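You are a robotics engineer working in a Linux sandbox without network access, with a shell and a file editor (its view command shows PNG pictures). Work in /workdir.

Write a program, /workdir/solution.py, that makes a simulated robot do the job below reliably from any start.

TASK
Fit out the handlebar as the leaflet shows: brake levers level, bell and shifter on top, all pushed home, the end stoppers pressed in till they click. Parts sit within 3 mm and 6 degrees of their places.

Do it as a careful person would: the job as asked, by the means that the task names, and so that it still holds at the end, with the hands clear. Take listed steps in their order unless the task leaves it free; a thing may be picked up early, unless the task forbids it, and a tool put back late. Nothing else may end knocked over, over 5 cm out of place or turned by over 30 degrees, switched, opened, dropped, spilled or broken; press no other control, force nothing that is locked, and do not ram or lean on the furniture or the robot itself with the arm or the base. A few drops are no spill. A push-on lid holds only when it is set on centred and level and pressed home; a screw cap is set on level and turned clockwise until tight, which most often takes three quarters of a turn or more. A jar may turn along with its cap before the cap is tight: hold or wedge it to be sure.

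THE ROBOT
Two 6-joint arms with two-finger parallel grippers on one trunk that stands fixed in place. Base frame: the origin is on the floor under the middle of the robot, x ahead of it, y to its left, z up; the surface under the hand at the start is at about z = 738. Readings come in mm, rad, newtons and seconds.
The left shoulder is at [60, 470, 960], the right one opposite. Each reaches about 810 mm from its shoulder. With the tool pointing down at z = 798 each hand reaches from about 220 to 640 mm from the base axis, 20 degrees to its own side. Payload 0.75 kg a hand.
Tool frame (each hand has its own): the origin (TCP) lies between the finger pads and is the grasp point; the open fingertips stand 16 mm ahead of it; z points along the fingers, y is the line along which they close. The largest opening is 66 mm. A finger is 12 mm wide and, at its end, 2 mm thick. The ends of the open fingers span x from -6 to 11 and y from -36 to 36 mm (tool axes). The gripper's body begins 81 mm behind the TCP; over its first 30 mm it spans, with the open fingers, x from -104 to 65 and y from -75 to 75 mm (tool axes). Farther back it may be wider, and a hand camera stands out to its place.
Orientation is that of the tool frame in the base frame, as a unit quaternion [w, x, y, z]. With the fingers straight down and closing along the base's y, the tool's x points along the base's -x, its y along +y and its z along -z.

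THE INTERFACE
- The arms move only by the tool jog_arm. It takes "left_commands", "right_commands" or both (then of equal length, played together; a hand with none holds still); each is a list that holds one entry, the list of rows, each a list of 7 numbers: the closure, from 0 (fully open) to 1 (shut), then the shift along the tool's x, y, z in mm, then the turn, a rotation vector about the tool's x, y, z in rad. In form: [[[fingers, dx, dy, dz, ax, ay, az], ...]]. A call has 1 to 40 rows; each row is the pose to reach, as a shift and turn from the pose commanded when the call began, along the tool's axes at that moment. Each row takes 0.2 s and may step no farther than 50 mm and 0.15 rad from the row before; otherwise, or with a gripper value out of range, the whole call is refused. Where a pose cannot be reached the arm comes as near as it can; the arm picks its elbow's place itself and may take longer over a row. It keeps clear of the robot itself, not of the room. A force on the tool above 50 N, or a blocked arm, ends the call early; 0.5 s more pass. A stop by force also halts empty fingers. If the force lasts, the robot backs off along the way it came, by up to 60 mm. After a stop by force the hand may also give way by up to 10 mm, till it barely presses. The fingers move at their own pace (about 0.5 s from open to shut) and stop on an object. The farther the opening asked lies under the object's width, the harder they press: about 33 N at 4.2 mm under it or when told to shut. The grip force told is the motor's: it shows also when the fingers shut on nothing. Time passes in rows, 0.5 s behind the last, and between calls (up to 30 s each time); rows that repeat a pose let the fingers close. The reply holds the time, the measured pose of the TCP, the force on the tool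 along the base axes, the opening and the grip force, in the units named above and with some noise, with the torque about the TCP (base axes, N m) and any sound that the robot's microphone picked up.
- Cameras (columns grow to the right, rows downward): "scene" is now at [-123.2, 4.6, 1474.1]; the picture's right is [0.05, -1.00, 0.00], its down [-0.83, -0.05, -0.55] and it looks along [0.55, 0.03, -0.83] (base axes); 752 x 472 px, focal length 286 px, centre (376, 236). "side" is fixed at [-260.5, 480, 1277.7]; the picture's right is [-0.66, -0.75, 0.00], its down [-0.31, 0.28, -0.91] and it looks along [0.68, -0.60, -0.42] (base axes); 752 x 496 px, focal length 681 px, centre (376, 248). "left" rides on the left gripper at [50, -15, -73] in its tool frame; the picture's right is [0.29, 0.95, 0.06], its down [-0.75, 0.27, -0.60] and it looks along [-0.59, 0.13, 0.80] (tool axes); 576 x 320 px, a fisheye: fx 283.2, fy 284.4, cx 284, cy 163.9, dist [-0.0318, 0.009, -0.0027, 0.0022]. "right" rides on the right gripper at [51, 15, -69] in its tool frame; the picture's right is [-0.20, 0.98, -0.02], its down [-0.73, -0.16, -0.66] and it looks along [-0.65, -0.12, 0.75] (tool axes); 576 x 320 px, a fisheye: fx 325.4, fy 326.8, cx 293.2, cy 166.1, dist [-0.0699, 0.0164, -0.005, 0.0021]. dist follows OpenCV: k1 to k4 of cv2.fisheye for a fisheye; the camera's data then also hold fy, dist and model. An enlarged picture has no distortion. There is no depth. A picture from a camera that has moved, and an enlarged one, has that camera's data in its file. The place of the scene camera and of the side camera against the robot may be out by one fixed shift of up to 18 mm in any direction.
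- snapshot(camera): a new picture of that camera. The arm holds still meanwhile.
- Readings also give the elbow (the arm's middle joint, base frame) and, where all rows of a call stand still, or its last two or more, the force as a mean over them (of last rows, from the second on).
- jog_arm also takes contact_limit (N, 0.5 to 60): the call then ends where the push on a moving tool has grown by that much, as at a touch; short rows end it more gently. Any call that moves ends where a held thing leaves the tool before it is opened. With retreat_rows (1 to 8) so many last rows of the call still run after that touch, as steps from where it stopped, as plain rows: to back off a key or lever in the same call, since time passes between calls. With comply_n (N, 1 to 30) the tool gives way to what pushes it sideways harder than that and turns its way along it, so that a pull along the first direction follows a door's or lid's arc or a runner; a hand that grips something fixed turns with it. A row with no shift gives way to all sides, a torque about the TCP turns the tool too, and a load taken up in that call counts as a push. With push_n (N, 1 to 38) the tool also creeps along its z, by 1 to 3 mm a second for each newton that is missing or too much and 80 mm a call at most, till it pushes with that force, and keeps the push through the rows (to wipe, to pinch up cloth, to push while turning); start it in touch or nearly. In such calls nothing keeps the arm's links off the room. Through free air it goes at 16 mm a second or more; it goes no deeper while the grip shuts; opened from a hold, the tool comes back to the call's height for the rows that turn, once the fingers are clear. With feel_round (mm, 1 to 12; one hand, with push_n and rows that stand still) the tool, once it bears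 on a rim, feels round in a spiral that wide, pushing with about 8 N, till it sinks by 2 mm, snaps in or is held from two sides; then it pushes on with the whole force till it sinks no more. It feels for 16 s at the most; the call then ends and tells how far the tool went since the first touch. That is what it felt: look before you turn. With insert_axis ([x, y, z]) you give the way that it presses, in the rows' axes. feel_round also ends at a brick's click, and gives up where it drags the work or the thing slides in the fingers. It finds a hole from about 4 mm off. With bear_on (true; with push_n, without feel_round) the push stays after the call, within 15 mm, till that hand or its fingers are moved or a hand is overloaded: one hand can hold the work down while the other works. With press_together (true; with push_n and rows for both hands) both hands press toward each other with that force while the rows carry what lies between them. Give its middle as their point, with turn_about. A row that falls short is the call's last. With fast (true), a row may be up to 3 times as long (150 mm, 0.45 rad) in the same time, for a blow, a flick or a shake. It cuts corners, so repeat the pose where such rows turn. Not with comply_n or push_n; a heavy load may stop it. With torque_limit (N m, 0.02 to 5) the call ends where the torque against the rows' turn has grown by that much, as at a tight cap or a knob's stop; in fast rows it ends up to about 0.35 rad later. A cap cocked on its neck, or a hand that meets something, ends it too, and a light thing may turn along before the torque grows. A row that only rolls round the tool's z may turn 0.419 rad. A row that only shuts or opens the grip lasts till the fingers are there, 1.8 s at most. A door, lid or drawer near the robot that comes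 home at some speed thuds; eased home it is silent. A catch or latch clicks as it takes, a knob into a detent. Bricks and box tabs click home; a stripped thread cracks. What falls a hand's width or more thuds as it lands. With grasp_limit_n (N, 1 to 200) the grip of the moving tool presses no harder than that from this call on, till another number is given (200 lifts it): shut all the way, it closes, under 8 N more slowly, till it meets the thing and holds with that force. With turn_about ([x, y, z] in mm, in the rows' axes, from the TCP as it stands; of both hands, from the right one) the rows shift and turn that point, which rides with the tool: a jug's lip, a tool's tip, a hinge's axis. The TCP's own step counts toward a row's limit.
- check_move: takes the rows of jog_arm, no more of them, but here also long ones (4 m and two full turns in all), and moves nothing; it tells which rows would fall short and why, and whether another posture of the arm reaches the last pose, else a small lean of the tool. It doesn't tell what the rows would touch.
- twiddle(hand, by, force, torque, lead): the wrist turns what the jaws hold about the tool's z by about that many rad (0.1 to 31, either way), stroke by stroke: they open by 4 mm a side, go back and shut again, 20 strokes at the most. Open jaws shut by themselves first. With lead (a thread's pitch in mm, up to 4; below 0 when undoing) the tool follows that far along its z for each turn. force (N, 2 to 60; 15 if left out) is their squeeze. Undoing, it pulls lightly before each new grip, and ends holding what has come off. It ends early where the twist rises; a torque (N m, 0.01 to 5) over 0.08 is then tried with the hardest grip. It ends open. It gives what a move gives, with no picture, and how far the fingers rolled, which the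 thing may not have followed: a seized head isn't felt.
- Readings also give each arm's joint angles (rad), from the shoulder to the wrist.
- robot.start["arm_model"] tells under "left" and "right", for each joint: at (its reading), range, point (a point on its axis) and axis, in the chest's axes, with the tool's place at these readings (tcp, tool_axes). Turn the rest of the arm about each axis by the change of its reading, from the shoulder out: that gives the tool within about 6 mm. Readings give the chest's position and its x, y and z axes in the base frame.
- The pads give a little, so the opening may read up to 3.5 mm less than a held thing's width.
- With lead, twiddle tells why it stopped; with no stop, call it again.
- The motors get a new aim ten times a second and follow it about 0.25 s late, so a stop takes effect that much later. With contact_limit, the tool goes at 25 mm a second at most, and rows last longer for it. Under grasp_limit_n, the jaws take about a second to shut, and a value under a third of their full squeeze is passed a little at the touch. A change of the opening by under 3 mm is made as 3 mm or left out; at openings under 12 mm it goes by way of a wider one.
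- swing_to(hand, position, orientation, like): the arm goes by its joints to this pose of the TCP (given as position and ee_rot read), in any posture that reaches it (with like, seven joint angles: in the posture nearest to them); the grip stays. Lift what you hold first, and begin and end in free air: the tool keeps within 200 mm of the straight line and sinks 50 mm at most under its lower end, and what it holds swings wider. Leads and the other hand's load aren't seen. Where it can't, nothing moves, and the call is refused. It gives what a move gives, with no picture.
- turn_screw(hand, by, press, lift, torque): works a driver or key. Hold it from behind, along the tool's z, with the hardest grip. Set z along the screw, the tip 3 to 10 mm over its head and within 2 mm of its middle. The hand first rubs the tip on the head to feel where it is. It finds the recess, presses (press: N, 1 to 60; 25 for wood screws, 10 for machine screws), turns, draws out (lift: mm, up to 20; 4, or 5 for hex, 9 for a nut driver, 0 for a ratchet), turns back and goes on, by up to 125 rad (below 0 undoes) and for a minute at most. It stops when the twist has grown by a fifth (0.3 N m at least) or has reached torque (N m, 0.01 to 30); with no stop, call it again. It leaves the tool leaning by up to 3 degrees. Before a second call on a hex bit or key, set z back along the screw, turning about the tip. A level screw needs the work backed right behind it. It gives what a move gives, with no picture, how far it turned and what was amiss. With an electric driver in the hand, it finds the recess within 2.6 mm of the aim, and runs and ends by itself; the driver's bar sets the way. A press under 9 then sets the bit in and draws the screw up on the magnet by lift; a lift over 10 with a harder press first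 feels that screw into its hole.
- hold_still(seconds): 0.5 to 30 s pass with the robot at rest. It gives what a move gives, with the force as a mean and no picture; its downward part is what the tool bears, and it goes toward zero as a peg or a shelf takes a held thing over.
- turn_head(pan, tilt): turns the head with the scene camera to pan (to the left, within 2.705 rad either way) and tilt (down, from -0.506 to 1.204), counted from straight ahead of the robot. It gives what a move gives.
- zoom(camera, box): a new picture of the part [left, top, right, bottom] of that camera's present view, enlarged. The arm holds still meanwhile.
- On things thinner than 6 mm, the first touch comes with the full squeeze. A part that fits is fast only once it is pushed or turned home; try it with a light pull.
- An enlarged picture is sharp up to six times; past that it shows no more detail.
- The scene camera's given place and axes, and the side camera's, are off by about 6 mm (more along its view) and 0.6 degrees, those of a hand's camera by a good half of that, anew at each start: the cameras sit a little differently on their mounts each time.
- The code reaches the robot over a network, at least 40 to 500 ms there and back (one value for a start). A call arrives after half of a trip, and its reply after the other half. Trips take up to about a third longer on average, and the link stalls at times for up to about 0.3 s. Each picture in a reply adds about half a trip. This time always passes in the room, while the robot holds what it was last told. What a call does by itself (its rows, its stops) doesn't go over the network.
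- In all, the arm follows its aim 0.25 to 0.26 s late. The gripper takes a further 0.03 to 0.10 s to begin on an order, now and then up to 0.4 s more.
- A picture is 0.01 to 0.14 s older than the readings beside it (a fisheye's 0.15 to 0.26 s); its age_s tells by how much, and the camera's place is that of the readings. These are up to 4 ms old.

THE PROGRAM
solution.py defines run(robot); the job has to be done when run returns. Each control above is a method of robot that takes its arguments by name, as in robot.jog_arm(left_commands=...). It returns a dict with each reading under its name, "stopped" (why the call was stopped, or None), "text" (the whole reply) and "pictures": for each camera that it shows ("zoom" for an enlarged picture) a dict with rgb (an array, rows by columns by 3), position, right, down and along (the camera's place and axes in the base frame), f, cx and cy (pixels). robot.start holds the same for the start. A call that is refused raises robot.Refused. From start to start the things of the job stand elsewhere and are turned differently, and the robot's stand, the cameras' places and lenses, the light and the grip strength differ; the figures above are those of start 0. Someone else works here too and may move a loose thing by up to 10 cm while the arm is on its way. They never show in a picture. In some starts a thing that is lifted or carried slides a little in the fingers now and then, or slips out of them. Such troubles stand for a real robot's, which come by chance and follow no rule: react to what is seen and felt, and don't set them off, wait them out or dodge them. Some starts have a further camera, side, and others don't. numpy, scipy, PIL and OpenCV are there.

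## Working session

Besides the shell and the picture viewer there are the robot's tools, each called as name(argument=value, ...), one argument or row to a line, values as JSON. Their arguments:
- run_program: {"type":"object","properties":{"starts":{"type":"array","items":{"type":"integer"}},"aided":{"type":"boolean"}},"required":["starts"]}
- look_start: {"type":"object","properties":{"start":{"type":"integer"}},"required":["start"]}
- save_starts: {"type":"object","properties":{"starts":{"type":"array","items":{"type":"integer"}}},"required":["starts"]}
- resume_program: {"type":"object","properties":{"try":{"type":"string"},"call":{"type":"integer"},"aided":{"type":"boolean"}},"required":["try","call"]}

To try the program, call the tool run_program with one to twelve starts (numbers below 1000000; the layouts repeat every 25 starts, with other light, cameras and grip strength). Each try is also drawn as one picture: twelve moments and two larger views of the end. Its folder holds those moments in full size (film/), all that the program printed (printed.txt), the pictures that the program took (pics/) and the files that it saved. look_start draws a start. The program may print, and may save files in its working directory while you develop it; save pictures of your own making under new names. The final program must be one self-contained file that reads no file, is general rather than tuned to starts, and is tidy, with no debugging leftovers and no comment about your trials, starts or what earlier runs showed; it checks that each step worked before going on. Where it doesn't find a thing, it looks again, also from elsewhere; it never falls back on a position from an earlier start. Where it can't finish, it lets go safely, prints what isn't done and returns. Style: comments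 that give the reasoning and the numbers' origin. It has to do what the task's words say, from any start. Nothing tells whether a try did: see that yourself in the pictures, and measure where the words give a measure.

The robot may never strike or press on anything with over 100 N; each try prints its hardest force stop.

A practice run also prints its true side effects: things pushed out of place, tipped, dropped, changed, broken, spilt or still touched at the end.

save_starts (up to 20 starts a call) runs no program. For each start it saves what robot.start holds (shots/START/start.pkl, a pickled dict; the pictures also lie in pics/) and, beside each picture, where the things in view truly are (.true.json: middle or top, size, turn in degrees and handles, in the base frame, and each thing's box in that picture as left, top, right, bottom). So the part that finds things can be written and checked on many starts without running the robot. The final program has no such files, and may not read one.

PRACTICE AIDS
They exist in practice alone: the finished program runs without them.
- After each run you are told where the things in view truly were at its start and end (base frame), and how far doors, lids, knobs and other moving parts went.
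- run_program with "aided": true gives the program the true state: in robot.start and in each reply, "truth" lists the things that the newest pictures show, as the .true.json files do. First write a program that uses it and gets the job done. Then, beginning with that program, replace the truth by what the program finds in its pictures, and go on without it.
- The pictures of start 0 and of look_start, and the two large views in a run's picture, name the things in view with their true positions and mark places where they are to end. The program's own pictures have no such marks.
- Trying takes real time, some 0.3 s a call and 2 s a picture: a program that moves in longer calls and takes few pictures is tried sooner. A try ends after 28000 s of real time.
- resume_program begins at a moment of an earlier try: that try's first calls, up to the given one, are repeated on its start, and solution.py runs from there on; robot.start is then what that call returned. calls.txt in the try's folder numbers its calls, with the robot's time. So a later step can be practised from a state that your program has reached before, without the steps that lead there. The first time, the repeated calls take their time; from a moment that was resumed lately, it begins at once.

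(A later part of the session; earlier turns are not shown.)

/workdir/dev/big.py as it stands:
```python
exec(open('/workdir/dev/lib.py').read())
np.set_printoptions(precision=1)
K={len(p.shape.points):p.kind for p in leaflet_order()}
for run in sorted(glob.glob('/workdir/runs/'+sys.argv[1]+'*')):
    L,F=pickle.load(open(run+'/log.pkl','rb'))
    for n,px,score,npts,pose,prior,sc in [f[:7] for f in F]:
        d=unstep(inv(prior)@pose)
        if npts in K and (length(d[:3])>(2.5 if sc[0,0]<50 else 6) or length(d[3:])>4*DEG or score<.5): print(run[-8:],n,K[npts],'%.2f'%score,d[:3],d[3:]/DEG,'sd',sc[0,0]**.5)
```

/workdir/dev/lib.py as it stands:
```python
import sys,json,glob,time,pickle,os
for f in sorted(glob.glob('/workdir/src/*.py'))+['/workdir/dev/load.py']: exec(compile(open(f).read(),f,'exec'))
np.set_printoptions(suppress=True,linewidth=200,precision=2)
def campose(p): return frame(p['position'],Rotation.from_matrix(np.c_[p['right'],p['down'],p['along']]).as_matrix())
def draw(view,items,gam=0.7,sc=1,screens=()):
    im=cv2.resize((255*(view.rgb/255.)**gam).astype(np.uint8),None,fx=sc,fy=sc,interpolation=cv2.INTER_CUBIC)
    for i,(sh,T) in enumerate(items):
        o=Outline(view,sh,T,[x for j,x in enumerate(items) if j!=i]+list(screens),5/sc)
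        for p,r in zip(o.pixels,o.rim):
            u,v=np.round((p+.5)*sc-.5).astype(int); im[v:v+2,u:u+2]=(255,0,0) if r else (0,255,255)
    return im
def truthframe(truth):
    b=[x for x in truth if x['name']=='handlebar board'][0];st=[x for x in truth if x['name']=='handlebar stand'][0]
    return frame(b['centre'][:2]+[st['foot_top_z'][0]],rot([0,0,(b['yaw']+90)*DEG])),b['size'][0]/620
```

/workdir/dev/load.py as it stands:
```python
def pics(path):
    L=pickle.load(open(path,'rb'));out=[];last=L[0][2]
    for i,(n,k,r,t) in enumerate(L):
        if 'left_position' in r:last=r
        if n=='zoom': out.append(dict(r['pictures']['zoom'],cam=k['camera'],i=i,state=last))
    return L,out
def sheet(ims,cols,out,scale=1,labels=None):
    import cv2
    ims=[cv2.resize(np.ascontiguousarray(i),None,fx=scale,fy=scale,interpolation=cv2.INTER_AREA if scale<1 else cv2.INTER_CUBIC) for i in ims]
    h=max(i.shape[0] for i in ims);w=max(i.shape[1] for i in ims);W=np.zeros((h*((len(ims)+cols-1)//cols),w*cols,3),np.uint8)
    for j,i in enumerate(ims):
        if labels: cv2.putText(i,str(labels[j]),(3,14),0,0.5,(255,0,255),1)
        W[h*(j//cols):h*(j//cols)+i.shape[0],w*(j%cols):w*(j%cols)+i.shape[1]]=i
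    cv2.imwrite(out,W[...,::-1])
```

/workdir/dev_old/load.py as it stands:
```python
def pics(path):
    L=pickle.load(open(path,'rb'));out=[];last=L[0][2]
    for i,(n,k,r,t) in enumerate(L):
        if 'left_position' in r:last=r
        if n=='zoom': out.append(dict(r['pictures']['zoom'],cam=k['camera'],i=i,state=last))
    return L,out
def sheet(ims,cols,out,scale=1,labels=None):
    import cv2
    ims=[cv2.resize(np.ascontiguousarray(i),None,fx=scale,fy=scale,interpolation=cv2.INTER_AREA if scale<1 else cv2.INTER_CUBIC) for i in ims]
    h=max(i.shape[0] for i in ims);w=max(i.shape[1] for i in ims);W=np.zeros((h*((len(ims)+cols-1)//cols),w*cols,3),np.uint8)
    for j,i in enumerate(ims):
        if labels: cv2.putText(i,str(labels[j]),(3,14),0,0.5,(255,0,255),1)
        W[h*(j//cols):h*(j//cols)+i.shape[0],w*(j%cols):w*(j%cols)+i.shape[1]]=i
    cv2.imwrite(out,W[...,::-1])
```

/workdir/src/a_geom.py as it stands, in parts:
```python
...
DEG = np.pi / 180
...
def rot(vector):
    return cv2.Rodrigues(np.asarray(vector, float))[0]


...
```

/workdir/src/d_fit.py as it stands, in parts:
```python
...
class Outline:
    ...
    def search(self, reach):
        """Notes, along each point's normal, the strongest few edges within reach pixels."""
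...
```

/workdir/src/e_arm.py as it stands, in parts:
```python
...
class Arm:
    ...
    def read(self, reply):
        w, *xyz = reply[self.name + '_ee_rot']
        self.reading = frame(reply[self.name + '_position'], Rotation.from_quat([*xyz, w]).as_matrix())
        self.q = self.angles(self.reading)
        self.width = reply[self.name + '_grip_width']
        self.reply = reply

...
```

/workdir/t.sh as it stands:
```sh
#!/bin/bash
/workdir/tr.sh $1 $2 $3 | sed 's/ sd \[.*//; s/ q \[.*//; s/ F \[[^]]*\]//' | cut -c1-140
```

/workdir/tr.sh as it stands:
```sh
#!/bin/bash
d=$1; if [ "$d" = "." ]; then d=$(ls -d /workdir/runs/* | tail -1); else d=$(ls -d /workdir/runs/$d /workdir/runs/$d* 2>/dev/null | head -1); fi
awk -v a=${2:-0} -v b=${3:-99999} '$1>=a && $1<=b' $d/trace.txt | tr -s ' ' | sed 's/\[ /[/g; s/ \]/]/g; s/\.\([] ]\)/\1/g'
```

run_program(
  starts=[1,8,10,11,12,13,14,15,16,17,19,23],
  aided=true,
)

```text
start 1: the program ran to its end; ended at 949 s after 512 calls; force stops 0; side effects: bar plug left is still touched; bar grip right is still touched; picture: runs/019_start1/film.png
truly, at the start (base frame, mm): grip collar middle [292.0, 135.0, 784.0], turned 6.0 degrees; handlebar grip middle [282.0, 236.0, 784.0], turned -174.0 degrees; grip collar middle [315.0, -96.0, 784.0], turned 6.0 degrees; handlebar grip middle [325.0, -198.0, 784.0], turned -174.0 degrees; brake lever middle [391.0, 225.0, 789.0], turned 10.0 degrees; bicycle bell middle [367.0, 115.0, 791.0], turned 1.0 degrees; bar end stopper middle [299.0, 63.0, 784.0], turned 6.0 degrees; brake lever middle [430.0, -165.0, 789.0], turned 1.0 degrees; thumb shifter middle [370.0, -20.0, 786.0], turned 11.0 degrees; bar end stopper middle [308.0, -24.0, 784.0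], turned 6.0 degrees; handlebar stand middle [491.0, 38.0, 833.0], turned -84.0 degrees; handlebar board middle [419.0, 31.0, 763.0], turned -84.0 degrees
truly, at the end (base frame, mm): grip collar middle [505.0, 160.0, 880.0], turned 6.0 degrees; handlebar grip middle [499.0, 216.0, 880.0], turned -174.0 degrees; grip collar middle [528.0, -81.0, 880.0], turned 6.0 degrees; handlebar grip middle [534.0, -138.0, 880.0], turned -175.0 degrees; brake lever middle [532.0, 168.0, 881.0], turned 6.0 degrees; bicycle bell middle [501.0, 147.0, 892.0], turned 6.0 degrees; bar end stopper middle [494.0, 267.0, 880.0], turned 5.0 degrees; brake lever middle [556.0, -84.0, 880.0], turned 6.0 degrees; thumb shifter middle [516.0, -69.0, 887.0], turned 6.0 degrees; bar end stopper middle [312.0, -25.0, 784.0], turned 6.0 degrees; handlebar stand middle [497.0, 38.0, 833.0], turned -84.0 degrees; rusty bearing middle [633.0, 258.0, 771.0], turned 96.0 degrees; handlebar board middle [424.0, 31.0, 763.0], turned -84.0 degrees; handlebar leaflet middle [730.0, -11.0, 882.0], turned -73.0 degrees; scrap tray middle [679.0, 372.0, 760.0], turned -89.0 degrees; yellow cycling jersey middle [567.0, -461.0, 783.0], its own corners (two of the hem, then the upper outer ends) [[598.0, -518.0, 749.0], [546.0, -472.0, 749.0], [568.0, -354.0, 749.0], [604.0, -433.0, 749.0]], the middle of its top edge [587.0, -443.0, 825.0], 17% lying open
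512 left stopper it does not click home

start 8: the program ran to its end; ended at 773 s after 432 calls; force stops 0; side effects: none; picture: runs/019_start8/film.png
truly, at the start (base frame, mm): grip collar middle [335.0, 123.0, 768.0], turned -6.0 degrees; handlebar grip middle [345.0, 223.0, 768.0], turned 174.0 degrees; grip collar middle [312.0, -105.0, 768.0], turned -6.0 degrees; handlebar grip middle [302.0, -204.0, 768.0], turned 174.0 degrees; brake lever middle [448.0, 190.0, 773.0], turned -2.0 degrees; bicycle bell middle [397.0, 69.0, 775.0], turned -6.0 degrees; bar end stopper middle [328.0, 52.0, 768.0], turned -6.0 degrees; brake lever middle [410.0, -193.0, 773.0], turned -10.0 degrees; thumb shifter middle [377.0, -63.0, 770.0], turned -6.0 degrees; bar end stopper middle [319.0, -34.0, 768.0], turned -6.0 degrees; handlebar stand middle [508.0, -10.0, 816.0], turned -96.0 degrees; handlebar board middle [437.0, -2.0, 748.0], turned -96.0 degrees
truly, at the end (base frame, mm): grip collar middle [541.0, 107.0, 863.0], turned -5.0 degrees; handlebar grip middle [546.0, 163.0, 863.0], turned 175.0 degrees; grip collar middle [519.0, -130.0, 863.0], turned -5.0 degrees; handlebar grip middle [514.0, -186.0, 863.0], turned 175.0 degrees; brake lever middle [568.0, 111.0, 863.0], turned -5.0 degrees; bicycle bell middle [536.0, 95.0, 874.0], turned -5.0 degrees; bar end stopper middle [550.0, 211.0, 863.0], turned -5.0 degrees; brake lever middle [546.0, -138.0, 864.0], turned -5.0 degrees; thumb shifter middle [510.0, -116.0, 870.0], turned -5.0 degrees; bar end stopper middle [510.0, -233.0, 863.0], turned -5.0 degrees; handlebar stand middle [511.0, -9.0, 816.0], turned -95.0 degrees; handlebar board middle [439.0, -2.0, 748.0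], turned -96.0 degrees; rusty bearing middle [691.0, 178.0, 756.0], turned 84.0 degrees; yellow cycling jersey middle [485.0, -513.0, 767.0], its own corners (two of the hem, then the upper outer ends) [[504.0, -576.0, 734.0], [462.0, -521.0, 734.0], [506.0, -409.0, 734.0], [526.0, -493.0, 733.0]], the middle of its top edge [508.0, -500.0, 809.0], 17% lying open; scrap tray middle [705.0, 284.0, 745.0], turned -90.0 degrees; handlebar leaflet middle [784.0, -102.0, 860.0], turned -87.0 degrees

start 10: the program ran to its end; ended at 814 s after 426 calls; force stops 0; side effects: none; picture: runs/019_start10/film.png
truly, at the start (base frame, mm): grip collar middle [286.0, 63.0, 775.0], turned 13.0 degrees; handlebar grip middle [262.0, 162.0, 775.0], turned -167.0 degrees; grip collar middle [340.0, -164.0, 775.0], turned 13.0 degrees; handlebar grip middle [364.0, -264.0, 775.0], turned -167.0 degrees; brake lever middle [373.0, 166.0, 779.0], turned 18.0 degrees; bicycle bell middle [364.0, 31.0, 781.0], turned 13.0 degrees; bar end stopper middle [303.0, -8.0, 775.0], turned 13.0 degrees; brake lever middle [464.0, -217.0, 779.0], turned 9.0 degrees; thumb shifter middle [403.0, -126.0, 777.0], turned 12.0 degrees; bar end stopper middle [323.0, -94.0, 775.0], turned 13.0 degrees; handlebar stand middle [498.0, -7.0, 824.0], turned -77.0 degrees; handlebar board middle [427.0, -24.0, 754.0], turned -77.0 degrees; rusty bearing middle [607.0, 231.0, 762.0], turned 103.0 degrees; scrap tray middle [582.0, 346.0, 751.0], turned -35.0 degrees
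truly, at the end (base frame, mm): grip collar middle [489.0, 116.0, 871.0], turned 13.0 degrees; handlebar grip middle [476.0, 172.0, 871.0], turned -167.0 degrees; grip collar middle [544.0, -121.0, 871.0], turned 13.0 degrees; handlebar grip middle [557.0, -177.0, 871.0], turned -167.0 degrees; brake lever middle [515.0, 128.0, 872.0], turned 13.0 degrees; bicycle bell middle [488.0, 103.0, 883.0], turned 13.0 degrees; bar end stopper middle [465.0, 220.0, 871.0], turned 13.0 degrees; brake lever middle [572.0, -120.0, 872.0], turned 13.0 degrees; thumb shifter middle [530.0, -111.0, 878.0], turned 13.0 degrees; bar end stopper middle [568.0, -224.0, 871.0], turned 13.0 degrees; handlebar stand middle [498.0, -7.0, 824.0], turned -77.0 degrees; handlebar board middle [427.0, -23.0, 754.0], turned -77.0 degrees; rusty bearing middle [607.0, 231.0, 762.0], turned 103.0 degrees; yellow cycling jersey middle [640.0, -490.0, 773.0], its own corners (two of the hem, then the upper outer ends) [[678.0, -543.0, 739.0], [620.0, -505.0, 739.0], [626.0, -385.0, 739.0], [672.0, -458.0, 739.0]], the middle of its top edge [657.0, -470.0, 815.0], 17% lying open; scrap tray middle [582.0, 346.0, 751.0], turned -35.0 degrees

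start 11: the program ran to its end; ended at 830 s after 455 calls; force stops 0; side effects: none; picture: runs/019_start11/film.png
truly, at the start (base frame, mm): grip collar middle [324.0, 150.0, 776.0], turned -7.0 degrees; handlebar grip middle [343.0, 246.0, 776.0], turned 169.0 degrees; grip collar middle [283.0, -68.0, 776.0], turned -11.0 degrees; handlebar grip middle [265.0, -164.0, 776.0], turned 169.0 degrees; brake lever middle [433.0, 194.0, 777.0], turned -11.0 degrees; bicycle bell middle [380.0, 93.0, 782.0], turned -11.0 degrees; bar end stopper middle [311.0, 82.0, 776.0], turned -11.0 degrees; brake lever middle [370.0, -163.0, 780.0], turned -15.0 degrees; thumb shifter middle [349.0, -34.0, 778.0], turned -11.0 degrees; bar end stopper middle [296.0, -1.0, 776.0], turned -11.0 degrees; handlebar stand middle [481.0, 7.0, 823.0], turned -101.0 degrees; handlebar board middle [413.0, 20.0, 756.0], turned -101.0 degrees; handlebar leaflet middle [740.0, -139.0, 879.0], turned -96.0 degrees
truly, at the end (base frame, mm): grip collar middle [524.0, 118.0, 868.0], turned -11.0 degrees; handlebar grip middle [534.0, 172.0, 868.0], turned 169.0 degrees; grip collar middle [480.0, -109.0, 868.0], turned -11.0 degrees; handlebar grip middle [469.0, -163.0, 868.0], turned 169.0 degrees; brake lever middle [551.0, 119.0, 868.0], turned -11.0 degrees; bicycle bell middle [518.0, 107.0, 879.0], turned -11.0 degrees; bar end stopper middle [543.0, 218.0, 868.0], turned -11.0 degrees; brake lever middle [504.0, -119.0, 869.0], turned -11.0 degrees; thumb shifter middle [471.0, -95.0, 874.0], turned -11.0 degrees; bar end stopper middle [460.0, -208.0, 868.0], turned -11.0 degrees; handlebar stand middle [483.0, 8.0, 823.0], turned -101.0 degrees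; handlebar board middle [415.0, 21.0, 756.0], turned -101.0 degrees; rusty bearing middle [682.0, 178.0, 764.0], turned 79.0 degrees; yellow cycling jersey middle [416.0, -493.0, 776.0], its own corners (two of the hem, then the upper outer ends) [[429.0, -557.0, 742.0], [392.0, -498.0, 742.0], [446.0, -391.0, 742.0], [459.0, -477.0, 742.0]], the middle of its top edge [440.0, -482.0, 818.0], 17% lying open; scrap tray middle [760.0, 259.0, 754.0], turned -62.0 degrees; handlebar leaflet middle [740.0, -139.0, 879.0], turned -96.0 degrees

start 12: the program ran to its end; ended at 265 s after 146 calls; force stops 0; side effects: bar stand is still touched; bar bell is still touched; picture: runs/019_start12/film.png
truly, at the start (base frame, mm): grip collar middle [251.0, 170.0, 772.0], turned 8.0 degrees; handlebar grip middle [236.0, 271.0, 772.0], turned -172.0 degrees; grip collar middle [284.0, -63.0, 772.0], turned 8.0 degrees; handlebar grip middle [298.0, -165.0, 772.0], turned -172.0 degrees; brake lever middle [348.0, 264.0, 777.0], turned 12.0 degrees; bicycle bell middle [319.0, 154.0, 779.0], turned -7.0 degrees; bar end stopper middle [261.0, 97.0, 772.0], turned 8.0 degrees; brake lever middle [403.0, -127.0, 777.0], turned 4.0 degrees; thumb shifter middle [339.0, -6.0, 774.0], turned 8.0 degrees; bar end stopper middle [274.0, 9.0, 772.0], turned 8.0 degrees; handlebar stand middle [456.0, 80.0, 821.0], turned -82.0 degrees; handlebar board middle [384.0, 70.0, 751.0], turned -82.0 degrees
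truly, at the end (base frame, mm): grip collar middle [251.0, 169.0, 772.0], turned 8.0 degrees; handlebar grip middle [237.0, 271.0, 772.0], turned -172.0 degrees; grip collar middle [285.0, -63.0, 772.0], turned 8.0 degrees; handlebar grip middle [299.0, -165.0, 772.0], turned -172.0 degrees; brake lever middle [486.0, 211.0, 869.0], turned 8.0 degrees; bicycle bell middle [443.0, 314.0, 881.0], turned -15.0 degrees; bar end stopper middle [262.0, 97.0, 772.0], turned 8.0 degrees; brake lever middle [523.0, -43.0, 869.0], turned 8.0 degrees; thumb shifter middle [339.0, -6.0, 774.0], turned 8.0 degrees; bar end stopper middle [274.0, 9.0, 772.0], turned 8.0 degrees; rusty bearing middle [587.0, 306.0, 759.0], turned 98.0 degrees; handlebar stand middle [458.0, 77.0, 821.0], turned -82.0 degrees; scrap tray middle [587.0, 412.0, 749.0], turned -82.0 degrees; handlebar board middle [384.0, 70.0, 751.0], turned -82.0 degrees; handlebar leaflet middle [770.0, 27.0, 867.0], turned -95.0 degrees; yellow cycling jersey middle [552.0, -415.0, 770.0], its own corners (two of the hem, then the upper outer ends) [[585.0, -471.0, 737.0], [531.0, -428.0, 737.0], [548.0, -309.0, 737.0], [588.0, -385.0, 736.0]], the middle of its top edge [571.0, -396.0, 812.0], 17% lying open
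146 left bell it sticks

start 13: the program ran to its end; ended at 363 s after 196 calls; force stops 0; side effects: bar stand is still touched; bar shifter is still touched; picture: runs/019_start13/film.png
truly, at the start (base frame, mm): grip collar middle [300.0, 193.0, 781.0], turned 0.0 degrees; handlebar grip middle [300.0, 292.0, 781.0], turned -180.0 degrees; grip collar middle [300.0, -32.0, 781.0], turned 0.0 degrees; handlebar grip middle [300.0, -130.0, 781.0], turned -180.0 degrees; brake lever middle [404.0, 270.0, 785.0], turned 4.0 degrees; bicycle bell middle [356.0, 122.0, 787.0], turned 11.0 degrees; bar end stopper middle [300.0, 124.0, 781.0], turned 0.0 degrees; brake lever middle [405.0, -108.0, 785.0], turned -4.0 degrees; thumb shifter middle [367.0, -11.0, 782.0], turned 10.0 degrees; bar end stopper middle [300.0, 38.0, 781.0], turned 0.0 degrees; handlebar stand middle [483.0, 81.0, 828.0], turned -90.0 degrees; handlebar board middle [413.0, 81.0, 760.0], turned -90.0 degrees
truly, at the end (base frame, mm): grip collar middle [301.0, 193.0, 781.0], turned 0.0 degrees; handlebar grip middle [301.0, 292.0, 781.0], turned -180.0 degrees; grip collar middle [301.0, -32.0, 781.0], turned 0.0 degrees; handlebar grip middle [301.0, -130.0, 781.0], turned -180.0 degrees; brake lever middle [528.0, 204.0, 874.0], turned 0.0 degrees; bicycle bell middle [498.0, 186.0, 885.0], turned 0.0 degrees; bar end stopper middle [301.0, 123.0, 781.0], turned 0.0 degrees; brake lever middle [528.0, -41.0, 874.0], turned 0.0 degrees; thumb shifter middle [368.0, -12.0, 822.0], turned 10.0 degrees; bar end stopper middle [301.0, 38.0, 781.0], turned 0.0 degrees; handlebar board middle [413.0, 81.0, 760.0], turned -90.0 degrees; handlebar stand middle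 [483.0, 81.0, 828.0], turned -90.0 degrees; rusty bearing middle [647.0, 286.0, 769.0], turned 90.0 degrees; scrap tray middle [648.0, 389.0, 758.0], turned -102.0 degrees; handlebar leaflet middle [809.0, 95.0, 881.0], turned -89.0 degrees; yellow cycling jersey middle [512.0, -423.0, 780.0], its own corners (two of the hem, then the upper outer ends) [[537.0, -482.0, 747.0], [490.0, -432.0, 747.0], [523.0, -317.0, 747.0], [551.0, -398.0, 746.0]], the middle of its top edge [534.0, -407.0, 822.0], 17% lying open
196 right shifter not seen

start 14: the program ran to its end; ended at 800 s after 449 calls; force stops 0; side effects: none; picture: runs/019_start14/film.png
truly, at the start (base frame, mm): grip collar middle [354.0, 131.0, 766.0], turned 1.0 degrees; handlebar grip middle [351.0, 229.0, 766.0], turned -179.0 degrees; grip collar middle [359.0, -93.0, 766.0], turned 1.0 degrees; handlebar grip middle [362.0, -192.0, 766.0], turned -179.0 degrees; brake lever middle [456.0, 210.0, 771.0], turned 6.0 degrees; bicycle bell middle [422.0, 63.0, 773.0], turned -11.0 degrees; bar end stopper middle [356.0, 61.0, 766.0], turned 1.0 degrees; brake lever middle [465.0, -167.0, 771.0], turned -3.0 degrees; thumb shifter middle [413.0, -22.0, 768.0], turned -4.0 degrees; bar end stopper middle [358.0, -24.0, 766.0], turned 2.0 degrees; handlebar stand middle [539.0, 23.0, 813.0], turned -89.0 degrees; handlebar board middle [469.0, 21.0, 746.0], turned -89.0 degrees
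truly, at the end (base frame, mm): grip collar middle [556.0, 140.0, 859.0], turned 2.0 degrees; handlebar grip middle [554.0, 196.0, 859.0], turned -178.0 degrees; grip collar middle [563.0, -92.0, 859.0], turned 2.0 degrees; handlebar grip middle [565.0, -147.0, 859.0], turned -178.0 degrees; brake lever middle [582.0, 147.0, 859.0], turned 2.0 degrees; bicycle bell middle [553.0, 128.0, 870.0], turned 2.0 degrees; bar end stopper middle [553.0, 243.0, 859.0], turned 2.0 degrees; brake lever middle [590.0, -97.0, 859.0], turned 2.0 degrees; thumb shifter middle [552.0, -80.0, 865.0], turned 2.0 degrees; bar end stopper middle [567.0, -194.0, 859.0], turned 2.0 degrees; handlebar stand middle [541.0, 24.0, 813.0], turned -88.0 degrees; handlebar board middle [471.0, 21.0, 746.0], turned -88.0 degrees; rusty bearing middle [698.0, 232.0, 755.0], turned 91.0 degrees; yellow cycling jersey middle [580.0, -480.0, 766.0], its own corners (two of the hem, then the upper outer ends) [[607.0, -539.0, 732.0], [558.0, -490.0, 732.0], [588.0, -374.0, 732.0], [619.0, -454.0, 732.0]], the middle of its top edge [601.0, -463.0, 808.0], 17% lying open; scrap tray middle [766.0, 326.0, 745.0], turned -137.0 degrees; handlebar leaflet middle [840.0, -27.0, 864.0], turned -93.0 degrees

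start 15: the program ran to its end; ended at 798 s after 462 calls; force stops 0; side effects: none; picture: runs/019_start15/film.png
truly, at the start (base frame, mm): grip collar middle [340.0, 178.0, 778.0], turned -8.0 degrees; handlebar grip middle [354.0, 281.0, 778.0], turned 172.0 degrees; grip collar middle [306.0, -57.0, 778.0], turned -8.0 degrees; handlebar grip middle [292.0, -160.0, 778.0], turned 172.0 degrees; brake lever middle [460.0, 243.0, 782.0], turned -4.0 degrees; bicycle bell middle [403.0, 141.0, 785.0], turned -13.0 degrees; bar end stopper middle [329.0, 105.0, 778.0], turned -8.0 degrees; brake lever middle [404.0, -153.0, 782.0], turned -12.0 degrees; thumb shifter middle [375.0, -17.0, 780.0], turned -8.0 degrees; bar end stopper middle [317.0, 16.0, 778.0], turned -8.0 degrees; handlebar stand middle [514.0, 33.0, 828.0], turned -98.0 degrees; handlebar board middle [441.0, 44.0, 756.0], turned -98.0 degrees
truly, at the end (base frame, mm): grip collar middle [553.0, 153.0, 876.0], turned -8.0 degrees; handlebar grip middle [562.0, 211.0, 876.0], turned 172.0 degrees; grip collar middle [519.0, -91.0, 876.0], turned -8.0 degrees; handlebar grip middle [510.0, -149.0, 876.0], turned 172.0 degrees; brake lever middle [582.0, 155.0, 876.0], turned -8.0 degrees; bicycle bell middle [547.0, 141.0, 887.0], turned -8.0 degrees; bar end stopper middle [569.0, 260.0, 876.0], turned -8.0 degrees; brake lever middle [546.0, -101.0, 876.0], turned -8.0 degrees; thumb shifter middle [509.0, -77.0, 883.0], turned -8.0 degrees; bar end stopper middle [503.0, -198.0, 876.0], turned -8.0 degrees; handlebar stand middle [517.0, 34.0, 828.0], turned -98.0 degrees; rusty bearing middle [702.0, 214.0, 764.0], turned 82.0 degrees; handlebar board middle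 [442.0, 44.0, 756.0], turned -98.0 degrees; yellow cycling jersey middle [467.0, -469.0, 776.0], its own corners (two of the hem, then the upper outer ends) [[483.0, -532.0, 742.0], [444.0, -475.0, 742.0], [493.0, -366.0, 742.0], [510.0, -450.0, 742.0]], the middle of its top edge [491.0, -456.0, 817.0], 17% lying open; scrap tray middle [732.0, 315.0, 755.0], turned -98.0 degrees; handlebar leaflet middle [740.0, -110.0, 864.0], turned -113.0 degrees

start 16: the program ran to its end; ended at 859 s after 468 calls; force stops 0; side effects: none; picture: runs/019_start16/film.png
truly, at the start (base frame, mm): grip collar middle [335.0, 135.0, 770.0], turned -4.0 degrees; handlebar grip middle [342.0, 234.0, 770.0], turned 176.0 degrees; grip collar middle [318.0, -91.0, 770.0], turned -4.0 degrees; handlebar grip middle [311.0, -190.0, 770.0], turned 176.0 degrees; brake lever middle [446.0, 204.0, 774.0], turned 0.0 degrees; bicycle bell middle [398.0, 83.0, 776.0], turned -4.0 degrees; bar end stopper middle [330.0, 65.0, 770.0], turned -4.0 degrees; brake lever middle [417.0, -176.0, 774.0], turned -9.0 degrees; thumb shifter middle [381.0, -48.0, 772.0], turned -4.0 degrees; bar end stopper middle [323.0, -21.0, 770.0], turned -4.0 degrees; handlebar stand middle [510.0, 8.0, 817.0], turned -94.0 degrees; handlebar board middle [439.0, 14.0, 749.0], turned -94.0 degrees
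truly, at the end (base frame, mm): grip collar middle [538.0, 125.0, 863.0], turned -4.0 degrees; handlebar grip middle [542.0, 180.0, 863.0], turned 177.0 degrees; grip collar middle [524.0, -110.0, 863.0], turned -4.0 degrees; handlebar grip middle [520.0, -165.0, 863.0], turned 176.0 degrees; brake lever middle [565.0, 129.0, 864.0], turned -4.0 degrees; bicycle bell middle [534.0, 113.0, 874.0], turned -4.0 degrees; bar end stopper middle [545.0, 230.0, 863.0], turned -3.0 degrees; brake lever middle [550.0, -117.0, 863.0], turned -4.0 degrees; thumb shifter middle [514.0, -97.0, 870.0], turned -4.0 degrees; bar end stopper middle [517.0, -213.0, 864.0], turned -4.0 degrees; handlebar stand middle [512.0, 9.0, 817.0], turned -94.0 degrees; handlebar board middle [441.0, 13.0, 749.0], turned -94.0 degrees; rusty bearing middle [689.0, 201.0, 758.0], turned 86.0 degrees; yellow cycling jersey middle [501.0, -496.0, 769.0], its own corners (two of the hem, then the upper outer ends) [[521.0, -558.0, 736.0], [478.0, -504.0, 736.0], [519.0, -391.0, 736.0], [542.0, -475.0, 735.0]], the middle of its top edge [523.0, -482.0, 811.0], 17% lying open; scrap tray middle [743.0, 295.0, 747.0], turned -99.0 degrees; handlebar leaflet middle [765.0, -151.0, 876.0], turned -89.0 degrees

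start 17: the program ran to its end; ended at 748 s after 384 calls; force stops 0; side effects: none; picture: runs/019_start17/film.png
truly, at the start (base frame, mm): grip collar middle [298.0, 160.0, 779.0], turned 8.0 degrees; handlebar grip middle [285.0, 256.0, 779.0], turned -172.0 degrees; grip collar middle [329.0, -61.0, 779.0], turned 8.0 degrees; handlebar grip middle [343.0, -157.0, 779.0], turned -172.0 degrees; brake lever middle [390.0, 249.0, 784.0], turned 12.0 degrees; bicycle bell middle [370.0, 123.0, 786.0], turned 8.0 degrees; bar end stopper middle [308.0, 91.0, 779.0], turned 8.0 degrees; brake lever middle [442.0, -121.0, 784.0], turned 4.0 degrees; thumb shifter middle [381.0, -7.0, 781.0], turned 8.0 degrees; bar end stopper middle [320.0, 8.0, 779.0], turned 8.0 degrees; handlebar stand middle [493.0, 75.0, 826.0], turned -82.0 degrees; handlebar board middle [424.0, 65.0, 759.0], turned -82.0 degrees; rusty bearing middle [628.0, 301.0, 768.0], turned 98.0 degrees
truly, at the end (base frame, mm): grip collar middle [495.0, 192.0, 871.0], turned 8.0 degrees; handlebar grip middle [488.0, 246.0, 871.0], turned -172.0 degrees; grip collar middle [527.0, -37.0, 871.0], turned 8.0 degrees; handlebar grip middle [534.0, -91.0, 871.0], turned -172.0 degrees; brake lever middle [520.0, 201.0, 871.0], turned 8.0 degrees; bicycle bell middle [493.0, 179.0, 882.0], turned 8.0 degrees; bar end stopper middle [481.0, 292.0, 871.0], turned 8.0 degrees; brake lever middle [554.0, -39.0, 871.0], turned 8.0 degrees; thumb shifter middle [515.0, -27.0, 877.0], turned 8.0 degrees; bar end stopper middle [541.0, -138.0, 871.0], turned 8.0 degrees; handlebar stand middle [493.0, 75.0, 826.0], turned -82.0 degrees; handlebar board middle [424.0, 65.0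, 759.0], turned -82.0 degrees; rusty bearing middle [628.0, 301.0, 768.0], turned 98.0 degrees; yellow cycling jersey middle [591.0, -420.0, 779.0], its own corners (two of the hem, then the upper outer ends) [[624.0, -476.0, 746.0], [571.0, -433.0, 746.0], [588.0, -314.0, 746.0], [627.0, -391.0, 745.0]], the middle of its top edge [611.0, -402.0, 821.0], 17% lying open; scrap tray middle [667.0, 411.0, 757.0], turned -84.0 degrees; handlebar leaflet middle [781.0, -11.0, 873.0], turned -82.0 degrees

start 19: the program ran to its end; ended at 777 s after 452 calls; force stops 0; side effects: none; picture: runs/019_start19/film.png
truly, at the start (base frame, mm): grip collar middle [343.0, 141.0, 768.0], turned -6.0 degrees; handlebar grip middle [353.0, 238.0, 768.0], turned 174.0 degrees; grip collar middle [320.0, -79.0, 768.0], turned -6.0 degrees; handlebar grip middle [310.0, -176.0, 768.0], turned 174.0 degrees; brake lever middle [453.0, 206.0, 773.0], turned -2.0 degrees; bicycle bell middle [403.0, 88.0, 775.0], turned -6.0 degrees; bar end stopper middle [335.0, 73.0, 768.0], turned -6.0 degrees; brake lever middle [414.0, -165.0, 773.0], turned -10.0 degrees; thumb shifter middle [395.0, -21.0, 770.0], turned 0.0 degrees; bar end stopper middle [327.0, -11.0, 768.0], turned -6.0 degrees; handlebar stand middle [510.0, 12.0, 815.0], turned -96.0 degrees; handlebar board middle [441.0, 19.0, 748.0], turned -96.0 degrees
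truly, at the end (base frame, mm): grip collar middle [546.0, 124.0, 860.0], turned -6.0 degrees; handlebar grip middle [551.0, 179.0, 860.0], turned 174.0 degrees; grip collar middle [521.0, -104.0, 860.0], turned -6.0 degrees; handlebar grip middle [515.0, -159.0, 860.0], turned 174.0 degrees; brake lever middle [572.0, 127.0, 860.0], turned -6.0 degrees; bicycle bell middle [540.0, 113.0, 871.0], turned -6.0 degrees; bar end stopper middle [557.0, 226.0, 860.0], turned -6.0 degrees; brake lever middle [547.0, -113.0, 860.0], turned -6.0 degrees; thumb shifter middle [512.0, -91.0, 866.0], turned -6.0 degrees; bar end stopper middle [510.0, -205.0, 860.0], turned -6.0 degrees; handlebar stand middle [515.0, 12.0, 815.0], turned -96.0 degrees; handlebar board middle [446.0, 19.0, 748.0], turned -96.0 degrees; rusty bearing middle [696.0, 199.0, 757.0], turned 84.0 degrees; scrap tray middle [691.0, 318.0, 748.0], turned -59.0 degrees; yellow cycling jersey middle [487.0, -492.0, 769.0], its own corners (two of the hem, then the upper outer ends) [[506.0, -554.0, 735.0], [464.0, -499.0, 735.0], [509.0, -388.0, 735.0], [529.0, -472.0, 735.0]], the middle of its top edge [510.0, -478.0, 810.0], 17% lying open

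start 23: the program ran to its end; ended at 735 s after 414 calls; force stops 0; side effects: none; picture: runs/019_start23/film.png
truly, at the start (base frame, mm): grip collar middle [292.0, 228.0, 769.0], turned 9.0 degrees; handlebar grip middle [277.0, 329.0, 769.0], turned -171.0 degrees; grip collar middle [327.0, -5.0, 769.0], turned 9.0 degrees; handlebar grip middle [342.0, -107.0, 769.0], turned -171.0 degrees; brake lever middle [388.0, 323.0, 773.0], turned 13.0 degrees; bicycle bell middle [368.0, 190.0, 775.0], turned 9.0 degrees; bar end stopper middle [303.0, 155.0, 769.0], turned 9.0 degrees; brake lever middle [447.0, -68.0, 773.0], turned 5.0 degrees; thumb shifter middle [381.0, 53.0, 770.0], turned 9.0 degrees; bar end stopper middle [316.0, 67.0, 769.0], turned 9.0 degrees; handlebar stand middle [498.0, 140.0, 818.0], turned -81.0 degrees; handlebar board middle [426.0, 129.0, 747.0], turned -81.0 degrees
truly, at the end (base frame, mm): grip collar middle [501.0, 263.0, 866.0], turned 9.0 degrees; handlebar grip middle [492.0, 321.0, 866.0], turned -171.0 degrees; grip collar middle [539.0, 22.0, 866.0], turned 9.0 degrees; handlebar grip middle [548.0, -35.0, 866.0], turned -171.0 degrees; brake lever middle [527.0, 274.0, 866.0], turned 9.0 degrees; bicycle bell middle [499.0, 250.0, 878.0], turned 9.0 degrees; bar end stopper middle [484.0, 369.0, 866.0], turned 9.0 degrees; brake lever middle [567.0, 21.0, 866.0], turned 9.0 degrees; thumb shifter middle [526.0, 33.0, 873.0], turned 9.0 degrees; bar end stopper middle [555.0, -84.0, 866.0], turned 9.0 degrees; handlebar stand middle [500.0, 140.0, 818.0], turned -81.0 degrees; handlebar board middle [428.0, 129.0, 747.0], turned -81.0 degrees; rusty bearing middle [628.0, 367.0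, 755.0], turned 99.0 degrees; yellow cycling jersey middle [599.0, -354.0, 767.0], its own corners (two of the hem, then the upper outer ends) [[632.0, -410.0, 733.0], [578.0, -367.0, 733.0], [594.0, -248.0, 733.0], [634.0, -325.0, 733.0]], the middle of its top edge [618.0, -336.0, 809.0], 17% lying open; scrap tray middle [612.0, 470.0, 745.0], turned -90.0 degrees; handlebar leaflet middle [796.0, 92.0, 869.0], turned -97.0 degrees
```

```bash
cd /workdir; n=$(grep "CHECKPOINT right_grip" runs/019_start1/trace.txt | cut -d' ' -f1); echo $n; ./tr.sh 019_start1 $((n+16)) $((n+52)) | grep -v "fit st\| r bear" | sed 's/(true[^)]*)//; s/ q \[.*//' | cut -c1-130; python dev/big.py 019_start12;python dev/big.py 019_start13;  python ov.py 019_start12 126 136 0.4 5; cp v/o.png v/a.png; python ov.py 019_start13 188 196 0.4 5;python -c "
import cv2,numpy as np
a=[cv2.imread('v/%s.png'%k) for k in 'ao'];h=max(i.shape[1] for i in a)
cv2.imwrite('v/o.png',np.vstack([np.pad(i,((0,0),(0,h-i.shape[1]),(0,0))) for i in a]))"
```

```text
347
363 PART left stopper  [1 287.9 0.6] axis [-0.4 -0.1] roll 0.1
364 l move at [93.8 268.8 120.5] err [-0.5 -0.8 0] [0.1 -0.2 -0.2] P [2 -1 0] w 28.6
365 PART left stopper  [-0.9 265.7 -0] axis [0.6 0] roll -0.1
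366 l move at [94.7 263.7 121] err [0.3 1.2 0.6] [-0.2 -0.3 -0.3] P [1 -2 -3] w 28.6
367 l move at [94.1 262.7 120.5] err [-0.2 0.2 0.1] [0.1 -0.2 -0.1] P [-1 0 1] w 28.6
368 l move at [94 251.6 120.2] err [-0.3 0.1 -0.3] [0.3 -0.1 -0.2] P [1 -1 3] w 28.6
369 l bear [-0 -2 -0] at [94 250.3 120.3] err [-0 -1.4 0.1] [0 0 0.2] P [0 -2 0] F [-11 3 0] w 28.6
370 l bear [-0 -5 -0] at [93.6 247.8 120.3] err [-0.4 -2.5 0.2] [-0.2 0 0.1] P [-0 -4 -1] F [-10 6 -0] w 28.6
372 l bear [-0 -8 -0] at [93.7 243.3 120.4] err [-0.3 -4.5 0.2] [-0.2 -0.1 -0.2] P [-0 -6 0] F [-11 7 -2] w 28.6
373 PART left stopper  [-0.1 239.5 0.1] axis [0.2 -0.2] roll 0.5
375 l bear [-0 -11 -0] at [94.2 242.2 120.5] err [0.1 -0.4 0.3] [-0 -0.1 0.1] P [-0 -11 -0] F [-10 14 1] w 28.6
376 PART left stopper  [-0.2 239 0.1] axis [0 -0.1] roll 1.3
378 l bear [-0 -14 -0] at [94.3 242.2 120.5] err [0.3 0.1 0.3] [0.2 -0.1 0.2] P [-0 -15 1] F [-17 19 1] w 28.6
379 PART left stopper  [-0.2 238.8 0.1] axis [0 0.2] roll 1.9
381 l bear [-0 -17 -0] at [94.2 241.9 120.5] err [0.2 -0.1 0.3] [0.3 -0.1 0.1] P [0 -18 3] F [-14 22 2] w 28.5
382 PART left stopper  [-0.1 238.7 0.1] axis [0 0.1] roll 2.6
384 l bear [-0 -20 -0] at [94.1 241.8 120.5] err [0.1 0 0.3] [0.3 0.2 -0.1] P [3 -23 -1] F [-11 24 3] w 28.5
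385 PART left stopper  [-0.1 238.7 0] axis [0.3 0] roll 2.8
387 l bear [-0 -23 -0] at [94.4 241.8 120.6] err [0.4 -0 0.4] [0.3 0.1 0.1] P [1 -25 1] F [-20 27 1] w 28.5
388 PART left stopper  [-0.1 238.8 0.1] axis [0.1 0.2] roll 3.5
390 l bear [-0 -26 -0] at [94.2 241.8 120.5] err [0.1 -0.1 0.4] [0.3 0.1 -0] P [2 -28 -0] F [-17 28 1] w 28.5
391 PART left stopper  [-0.1 238.8 0.1] axis [0.3 0.1] roll 3.6
393 l bear [-0 -29 -0] at [94.3 242 120.6] err [0.3 0.1 0.5] [0.4 0.2 0] P [3 -32 -0] F [-21 33 2] w 28.5
394 PART left stopper  [0 238.6 0.1] axis [0.1 0.2] roll 4.1
396 l bear [-0 -32 -0] at [95.1 241.6 120.8] err [1 -0.2 0.7] [0.3 -0 0.1] P [1 -34 1] F [-10 33 4] w 28.5
397 PART left stopper  [-0.1 238.4 0.2] axis [0.1 0.2] roll 4.4
398 l bear [-0 -32 -0] at [94.4 241.6 120.8] err [0.2 -0.1 -0] [0 -0 0] P [0 -33 -1] F [-20 36 2] w 28.5
_start12 122 bell 0.56 [-1.8 22.2  0.9] [-2.4  0.4  8.3] sd 10.0
_start12 128 bell 0.44 [-0.3 -0.7 -0.1] [-0.5  1.  -0.1] sd 2.0
_start12 130 bell 0.44 [-1.2  0.6 -0.1] [1.3 1.7 0.8] sd 1.5
_start12 132 bell 0.41 [ 0.3 -0.2  0.1] [-0.4 -0.6 -0.2] sd 1.5
_start12 137 bell 0.49 [ 0.1  0.1 -0. ] [ 0.3 -0.   0.1] sd 1.5
_start12 140 bell 0.49 [-0.2  0.1  0. ] [0.3 0.4 0.3] sd 1.5
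_start12 143 bell 0.49 [ 0.1  0.2 -0. ] [0.3 0.2 0.1] sd 1.5
_start12 146 bell 0.48 [0.4 0.3 0. ] [ 0.6  0.1 -0.1] sd 1.5
_start13 84 lever 0.77 [-0.7 -0.2 -1.2] [ 0.2 -4.   0.1] sd 2.0
_start13 127 bell 0.63 [ -9.8 -26.4   0.8] [ 0.2 -0.4 -3.4] sd 10.0
_start13 135 bell 0.46 [ 0.2 -0.4  0.4] [-2.2 -0.4  6.8] sd 2.0
_start13 137 bell 0.48 [-0.3 -0.  -0.2] [-0.   0.8  0.2] sd 1.5
_start13 139 bell 0.48 [-0.3 -0.   0.1] [-0.1  0.2  0.1] sd 1.5
_start13 145 bell 0.57 [ 0.   1.6 -0.1] [2.8 0.2 5. ] sd 1.5
_start13 188 shifter 0.47 [ 11.1 -25.9   0.7] [ 0.3  0.2 -9.3] sd 10.0
_start13 190 shifter 0.39 [-0.2 -0.5  0.3] [-0.1 -0.1  0.4] sd 2.0
_start13 196 shifter 0.38 [ 1.4 -1.1  0. ] [-2.1 -1.   3.3] sd 2.0
```

View /workdir/v/o.png

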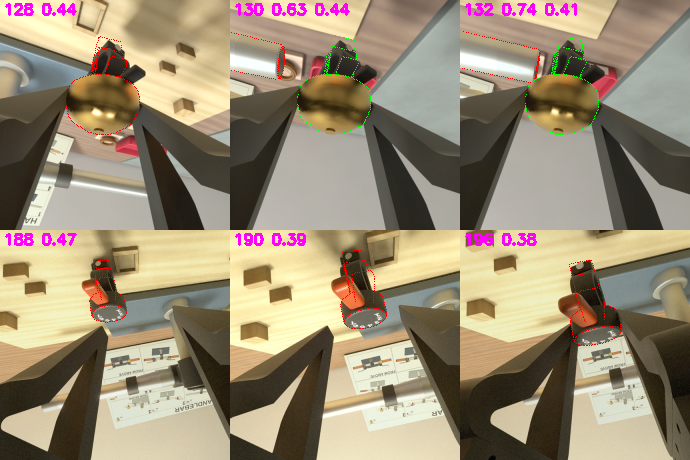

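```bash
cd /workdir && cat > dev/stat.py <<'E'
import sys,glob,re
for run in sorted(glob.glob('/workdir/runs/'+sys.argv[1]+'*')):
    out=[];f=0;last='';n0=22;wig=0;off=''
    for l in open(run+'/trace.txt'):
        m=re.search(r' bear \[([^]]*)\]',l)
        if m: f=max(f,abs(float(m[1].split()[1])))
        if ' wiggle' in l: wig+=1
        if 'PART' in l: last=l
        if 'CHECKPOINT' in l and 'cal' not in l:
            n=int(l.split()[0]);r=re.search(r'\|roll\| (\S+)\)',last);y=abs(float(re.search(r'\[([^]]*)\] axis',last)[1].split()[1]))
            out.append('%s %dN%s %.1f%s'%(l.split('_')[-1][:2],f,'w'*wig,y,' r%.0f/%.0f'%(float(last.split()[-1]),float(r[1])) if r else ''));f=wig=0;n0=n
    print(run.split('start')[1],'|'.join(out))
E
python dev/stat.py 019
```

```text
1 le 14N 94.4 r0/1|le 11N 94.1 r0/1|be 8N 111.1 r-2/2|sh 11Nw 111.2 r1/1|co 5N 126.3|co 5N 124.9|gr 5N 183.3|gr 5N 183.1
10 le 8N 94.3 r-0/1|le 8N 94.3 r-0/1|be 8N 111.1 r-0/1|sh 17Nw 111.1 r0/0|co 5N 125.9|co 5N 125.0|gr 5N 183.7|gr 5N 184.4|st 14N 237.9|st 17Nw 238.1
11 le 11N 94.0 r0/1|le 14N 94.0 r-0/1|be 17N 111.1 r0/0|sh 11N 111.0 r0/1|co 5Nw 125.2|co 5Nw 125.2|gr 5Nw 183.9|gr 5N 183.0|st 17Nw 238.0|st 17N 238.0
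12 le 14N 94.1 r0/1|le 8N 94.0 r-0/1
13 le 8N 94.1 r0/0|le 8N 94.7 r-1/1|be 14Nww 111.1 r2/0
14 le 14N 94.4 r0/1|le 17N 94.6 r-0/1|be 14Nw 111.2 r1/1|sh 11N 111.4 r2/2|co 5Nw 124.9|co 5Nw 126.4|gr 5N 184.0|gr 5N 183.1|st 20N 237.7|st 14N 238.2
15 le 14N 94.2 r0/1|le 14N 94.7 r-0/-1|be 17N 111.1 r-0/1|sh 11N 111.6 r1/1|co 5Nw 124.9|co 5N 125.2|gr 5Nw 183.8|gr 5N 183.2|st 26Nw 237.8|st 14N 238.1
16 le 17N 94.2 r0/0|le 14N 94.5 r0/0|be 14Nww 111.0 r1/2|sh 11N 111.0 r1/0|co 5N 124.9|co 5N 125.2|gr 5Nw 183.9|gr 5N 183.4|st 23N 239.3|st 20N 237.9
17 le 8N 93.9 r-0/0|le 8N 94.4 r-0/0|be 8N 111.3 r0/0|sh 8N 111.4 r-0/1|co 5N 125.5|co 5N 125.6|gr 5N 183.5|gr 5N 183.2|st 8N 237.9|st 8N 238.1
19 le 14N 94.1 r0/-1|le 14Nw 95.1 r0/0|be 8N 111.1 r-0/1|sh 14N 111.1 r0/0|co 5Nw 125.2|co 5N 125.4|gr 5N 183.9|gr 5N 183.7|st 17N 239.4|st 20N 238.1
23 le 11N 94.1 r0/0|le 11N 94.3 r-1/1|be 11N 111.1 r3/3|sh 11N 111.4 r2/2|co 5Nw 124.9|co 5N 125.4|gr 5N 183.8|gr 5N 183.2|st 14Nw 237.9|st 11N 238.3
8 le 14N 94.3 r0/0|le 11Nw 94.0 r-1/1|be 14N 111.3 r2/1|sh 14N 111.7 r1/1|co 5N 125.0|co 5N 125.3|gr 5N 184.2|gr 5N 183.1|st 20Nw 237.6|st 11N 238.2
```

```bash
cd /workdir && for a in "14 right" "1 left"; do set -- $a; n=$(grep "CHECKPOINT $2_collar" runs/019_start$1/trace.txt | cut -d' ' -f1); ./t.sh 019_start$1 $((n-8)) $n | grep -v "fit " | sed 's/(true[^)]*)//'; done
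```

```text
292 r move at [97.1 -134.1 119.5] err [-0.5 -0.8 -0.9] [0 0 0.1] P [-1 -0 1] w 27.9
293 PART right collar  [-0.3 -130.1 -0.4] axis [-0.2 0.3] roll -17.8
294 r bear [0 3 0] at [99.1 -129.6 119.7] err [1.2 5 -0.6] [0.4 0.5 -0.1] P [16 12 -22] w 27.9
295 r bear [0 5 0] at [99.1 -129.6 119.6] err [1.2 0 -0.7] [0.4 0.5 -0.8] P [4 8 -6] w 27.9
296 r bear [0 0 0] at [99.1 -129.5 119.6] err [1.2 0.1 -0.7] [0.4 0.4 -0.4] P [7 4 -9] w 27.9
298 r move at [81.2 -144.3 159.9] err [0.4 1.8 2.6] [-0.1 -0.4 0.1] P [-1 -1 1] w 45.8
299 PART right collar  [-0.1 -126.4 -0.3] axis [0.1 0.1] roll -19.5
300 r travel at [-29.7 -260 197.9] err [0.3 -0.1 -2.1] [-0.1 -0.3 0.2] P [-3 -2 3] w 45.8
300 CHECKPOINT right_collar
247 l move at [93.9 132.1 119.3] err [-0.2 0.8 0.5] [0 0.1 -0.2] P [0 -1 -2] w 28.7
248 PART left collar  [-0.1 128.8 -0] axis [-0.5 0.3] roll 1.1
249 l bear [-0 -3 -0] at [94 128.4 118.7] err [-0.2 -3.9 -0.4] [-0.1 0 -0.2] P [0 -2 -1] w 28.7
250 l bear [-0 -5 -0] at [93.9 128 118.6] err [-0.3 -0.4 -0.4] [-0.1 -0.1 -0.3] P [-0 -5 -0] w 28.7
251 l bear [-0 -0 -0] at [94 128.1 118.5] err [-0.2 0 -0.5] [0.1 -0 -0.2] P [0 -0 0] w 28.7
253 l move at [102.3 149.5 157.5] err [0.1 -1 1.4] [-0.1 -0.4 0.1] P [-2 3 4] w 45.8
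254 PART left collar  [0 126.3 -0.4] axis [0.1 -0.4] roll -0.0
255 l travel at [-31.3 259.4 199] err [-1.2 -0.5 -1.1] [-0.2 -0 0.2] P [-0 1 0] w 45.8
255 CHECKPOINT left_collar
```

```bash
cd /workdir && cat > dev/col.py <<'E'
exec(open('/workdir/dev/lib.py').read())
for run in sorted(glob.glob('/workdir/runs/019*')):
    L,F=pickle.load(open(run+'/log.pkl','rb'));out=[]
    for side,s in(('left',1),('right',-1)):
        f=run+f'/cp_{side}_collar.pkl'
        if not os.path.exists(f): continue
        st=pickle.load(open(f,'rb'));n=st['n'];k=st['arms'][1]['errors'][36];v=[]
        for l in [l for l in L if l[1]=='zoom' and l[0]>=n-1]:
            t=l[3]['truth'];sd=[x for x in t if x['name']=='handlebar stand'];c=[x for x in t if x['name']=='grip collar' and x['centre'][2]>840]
            if sd and c:
                R=rot((sd[0]['yaw']+90)*DEG*Z);ys=[s*((np.array(x['centre'])-sd[0]['centre'])@R)[1]/k for x in c]
                if max(ys)>0: v.append((l[0]-n,max(ys)))
        out.append('%s seen %.1f true %.1f(%d) end %.1f'%(side,abs([p for p in st['parts'] if p['name']==side+' collar'][0]['pose'][1,3]),v[0][1],v[0][0],v[-1][1]))
    print(run[-7:],out)
E
python dev/col.py
```

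```text
_start1 ['left seen 126.3 true 126.4(-1) end 125.3', 'right seen 124.9 true 126.4(-1) end 126.4']
start10 ['left seen 125.9 true 127.1(-1) end 126.1', 'right seen 125.0 true 125.9(-1) end 125.7']
start11 ['left seen 125.2 true 125.6(-1) end 125.8', 'right seen 125.2 true 126.7(-1) end 125.4']
start12 []
start13 []
start14 ['left seen 124.9 true 125.3(-1) end 124.2', 'right seen 126.4 true 126.7(-1) end 125.6']
start15 ['left seen 124.9 true 126.3(-1) end 125.0', 'right seen 125.2 true 125.7(-1) end 125.7']
start16 ['left seen 124.9 true 125.4(-1) end 125.3', 'right seen 125.2 true 125.8(-1) end 125.7']
start17 ['left seen 125.5 true 125.6(-1) end 125.6', 'right seen 125.6 true 126.7(-1) end 125.6']
start19 ['left seen 125.2 true 126.3(-1) end 125.2', 'right seen 125.4 true 126.4(-1) end 125.3']
start23 ['left seen 124.9 true 126.1(-1) end 124.9', 'right seen 125.4 true 125.6(-1) end 126.2']
_start8 ['left seen 125.0 true 125.7(-1) end 124.6', 'right seen 125.3 true 125.3(-1) end 126.4']
```

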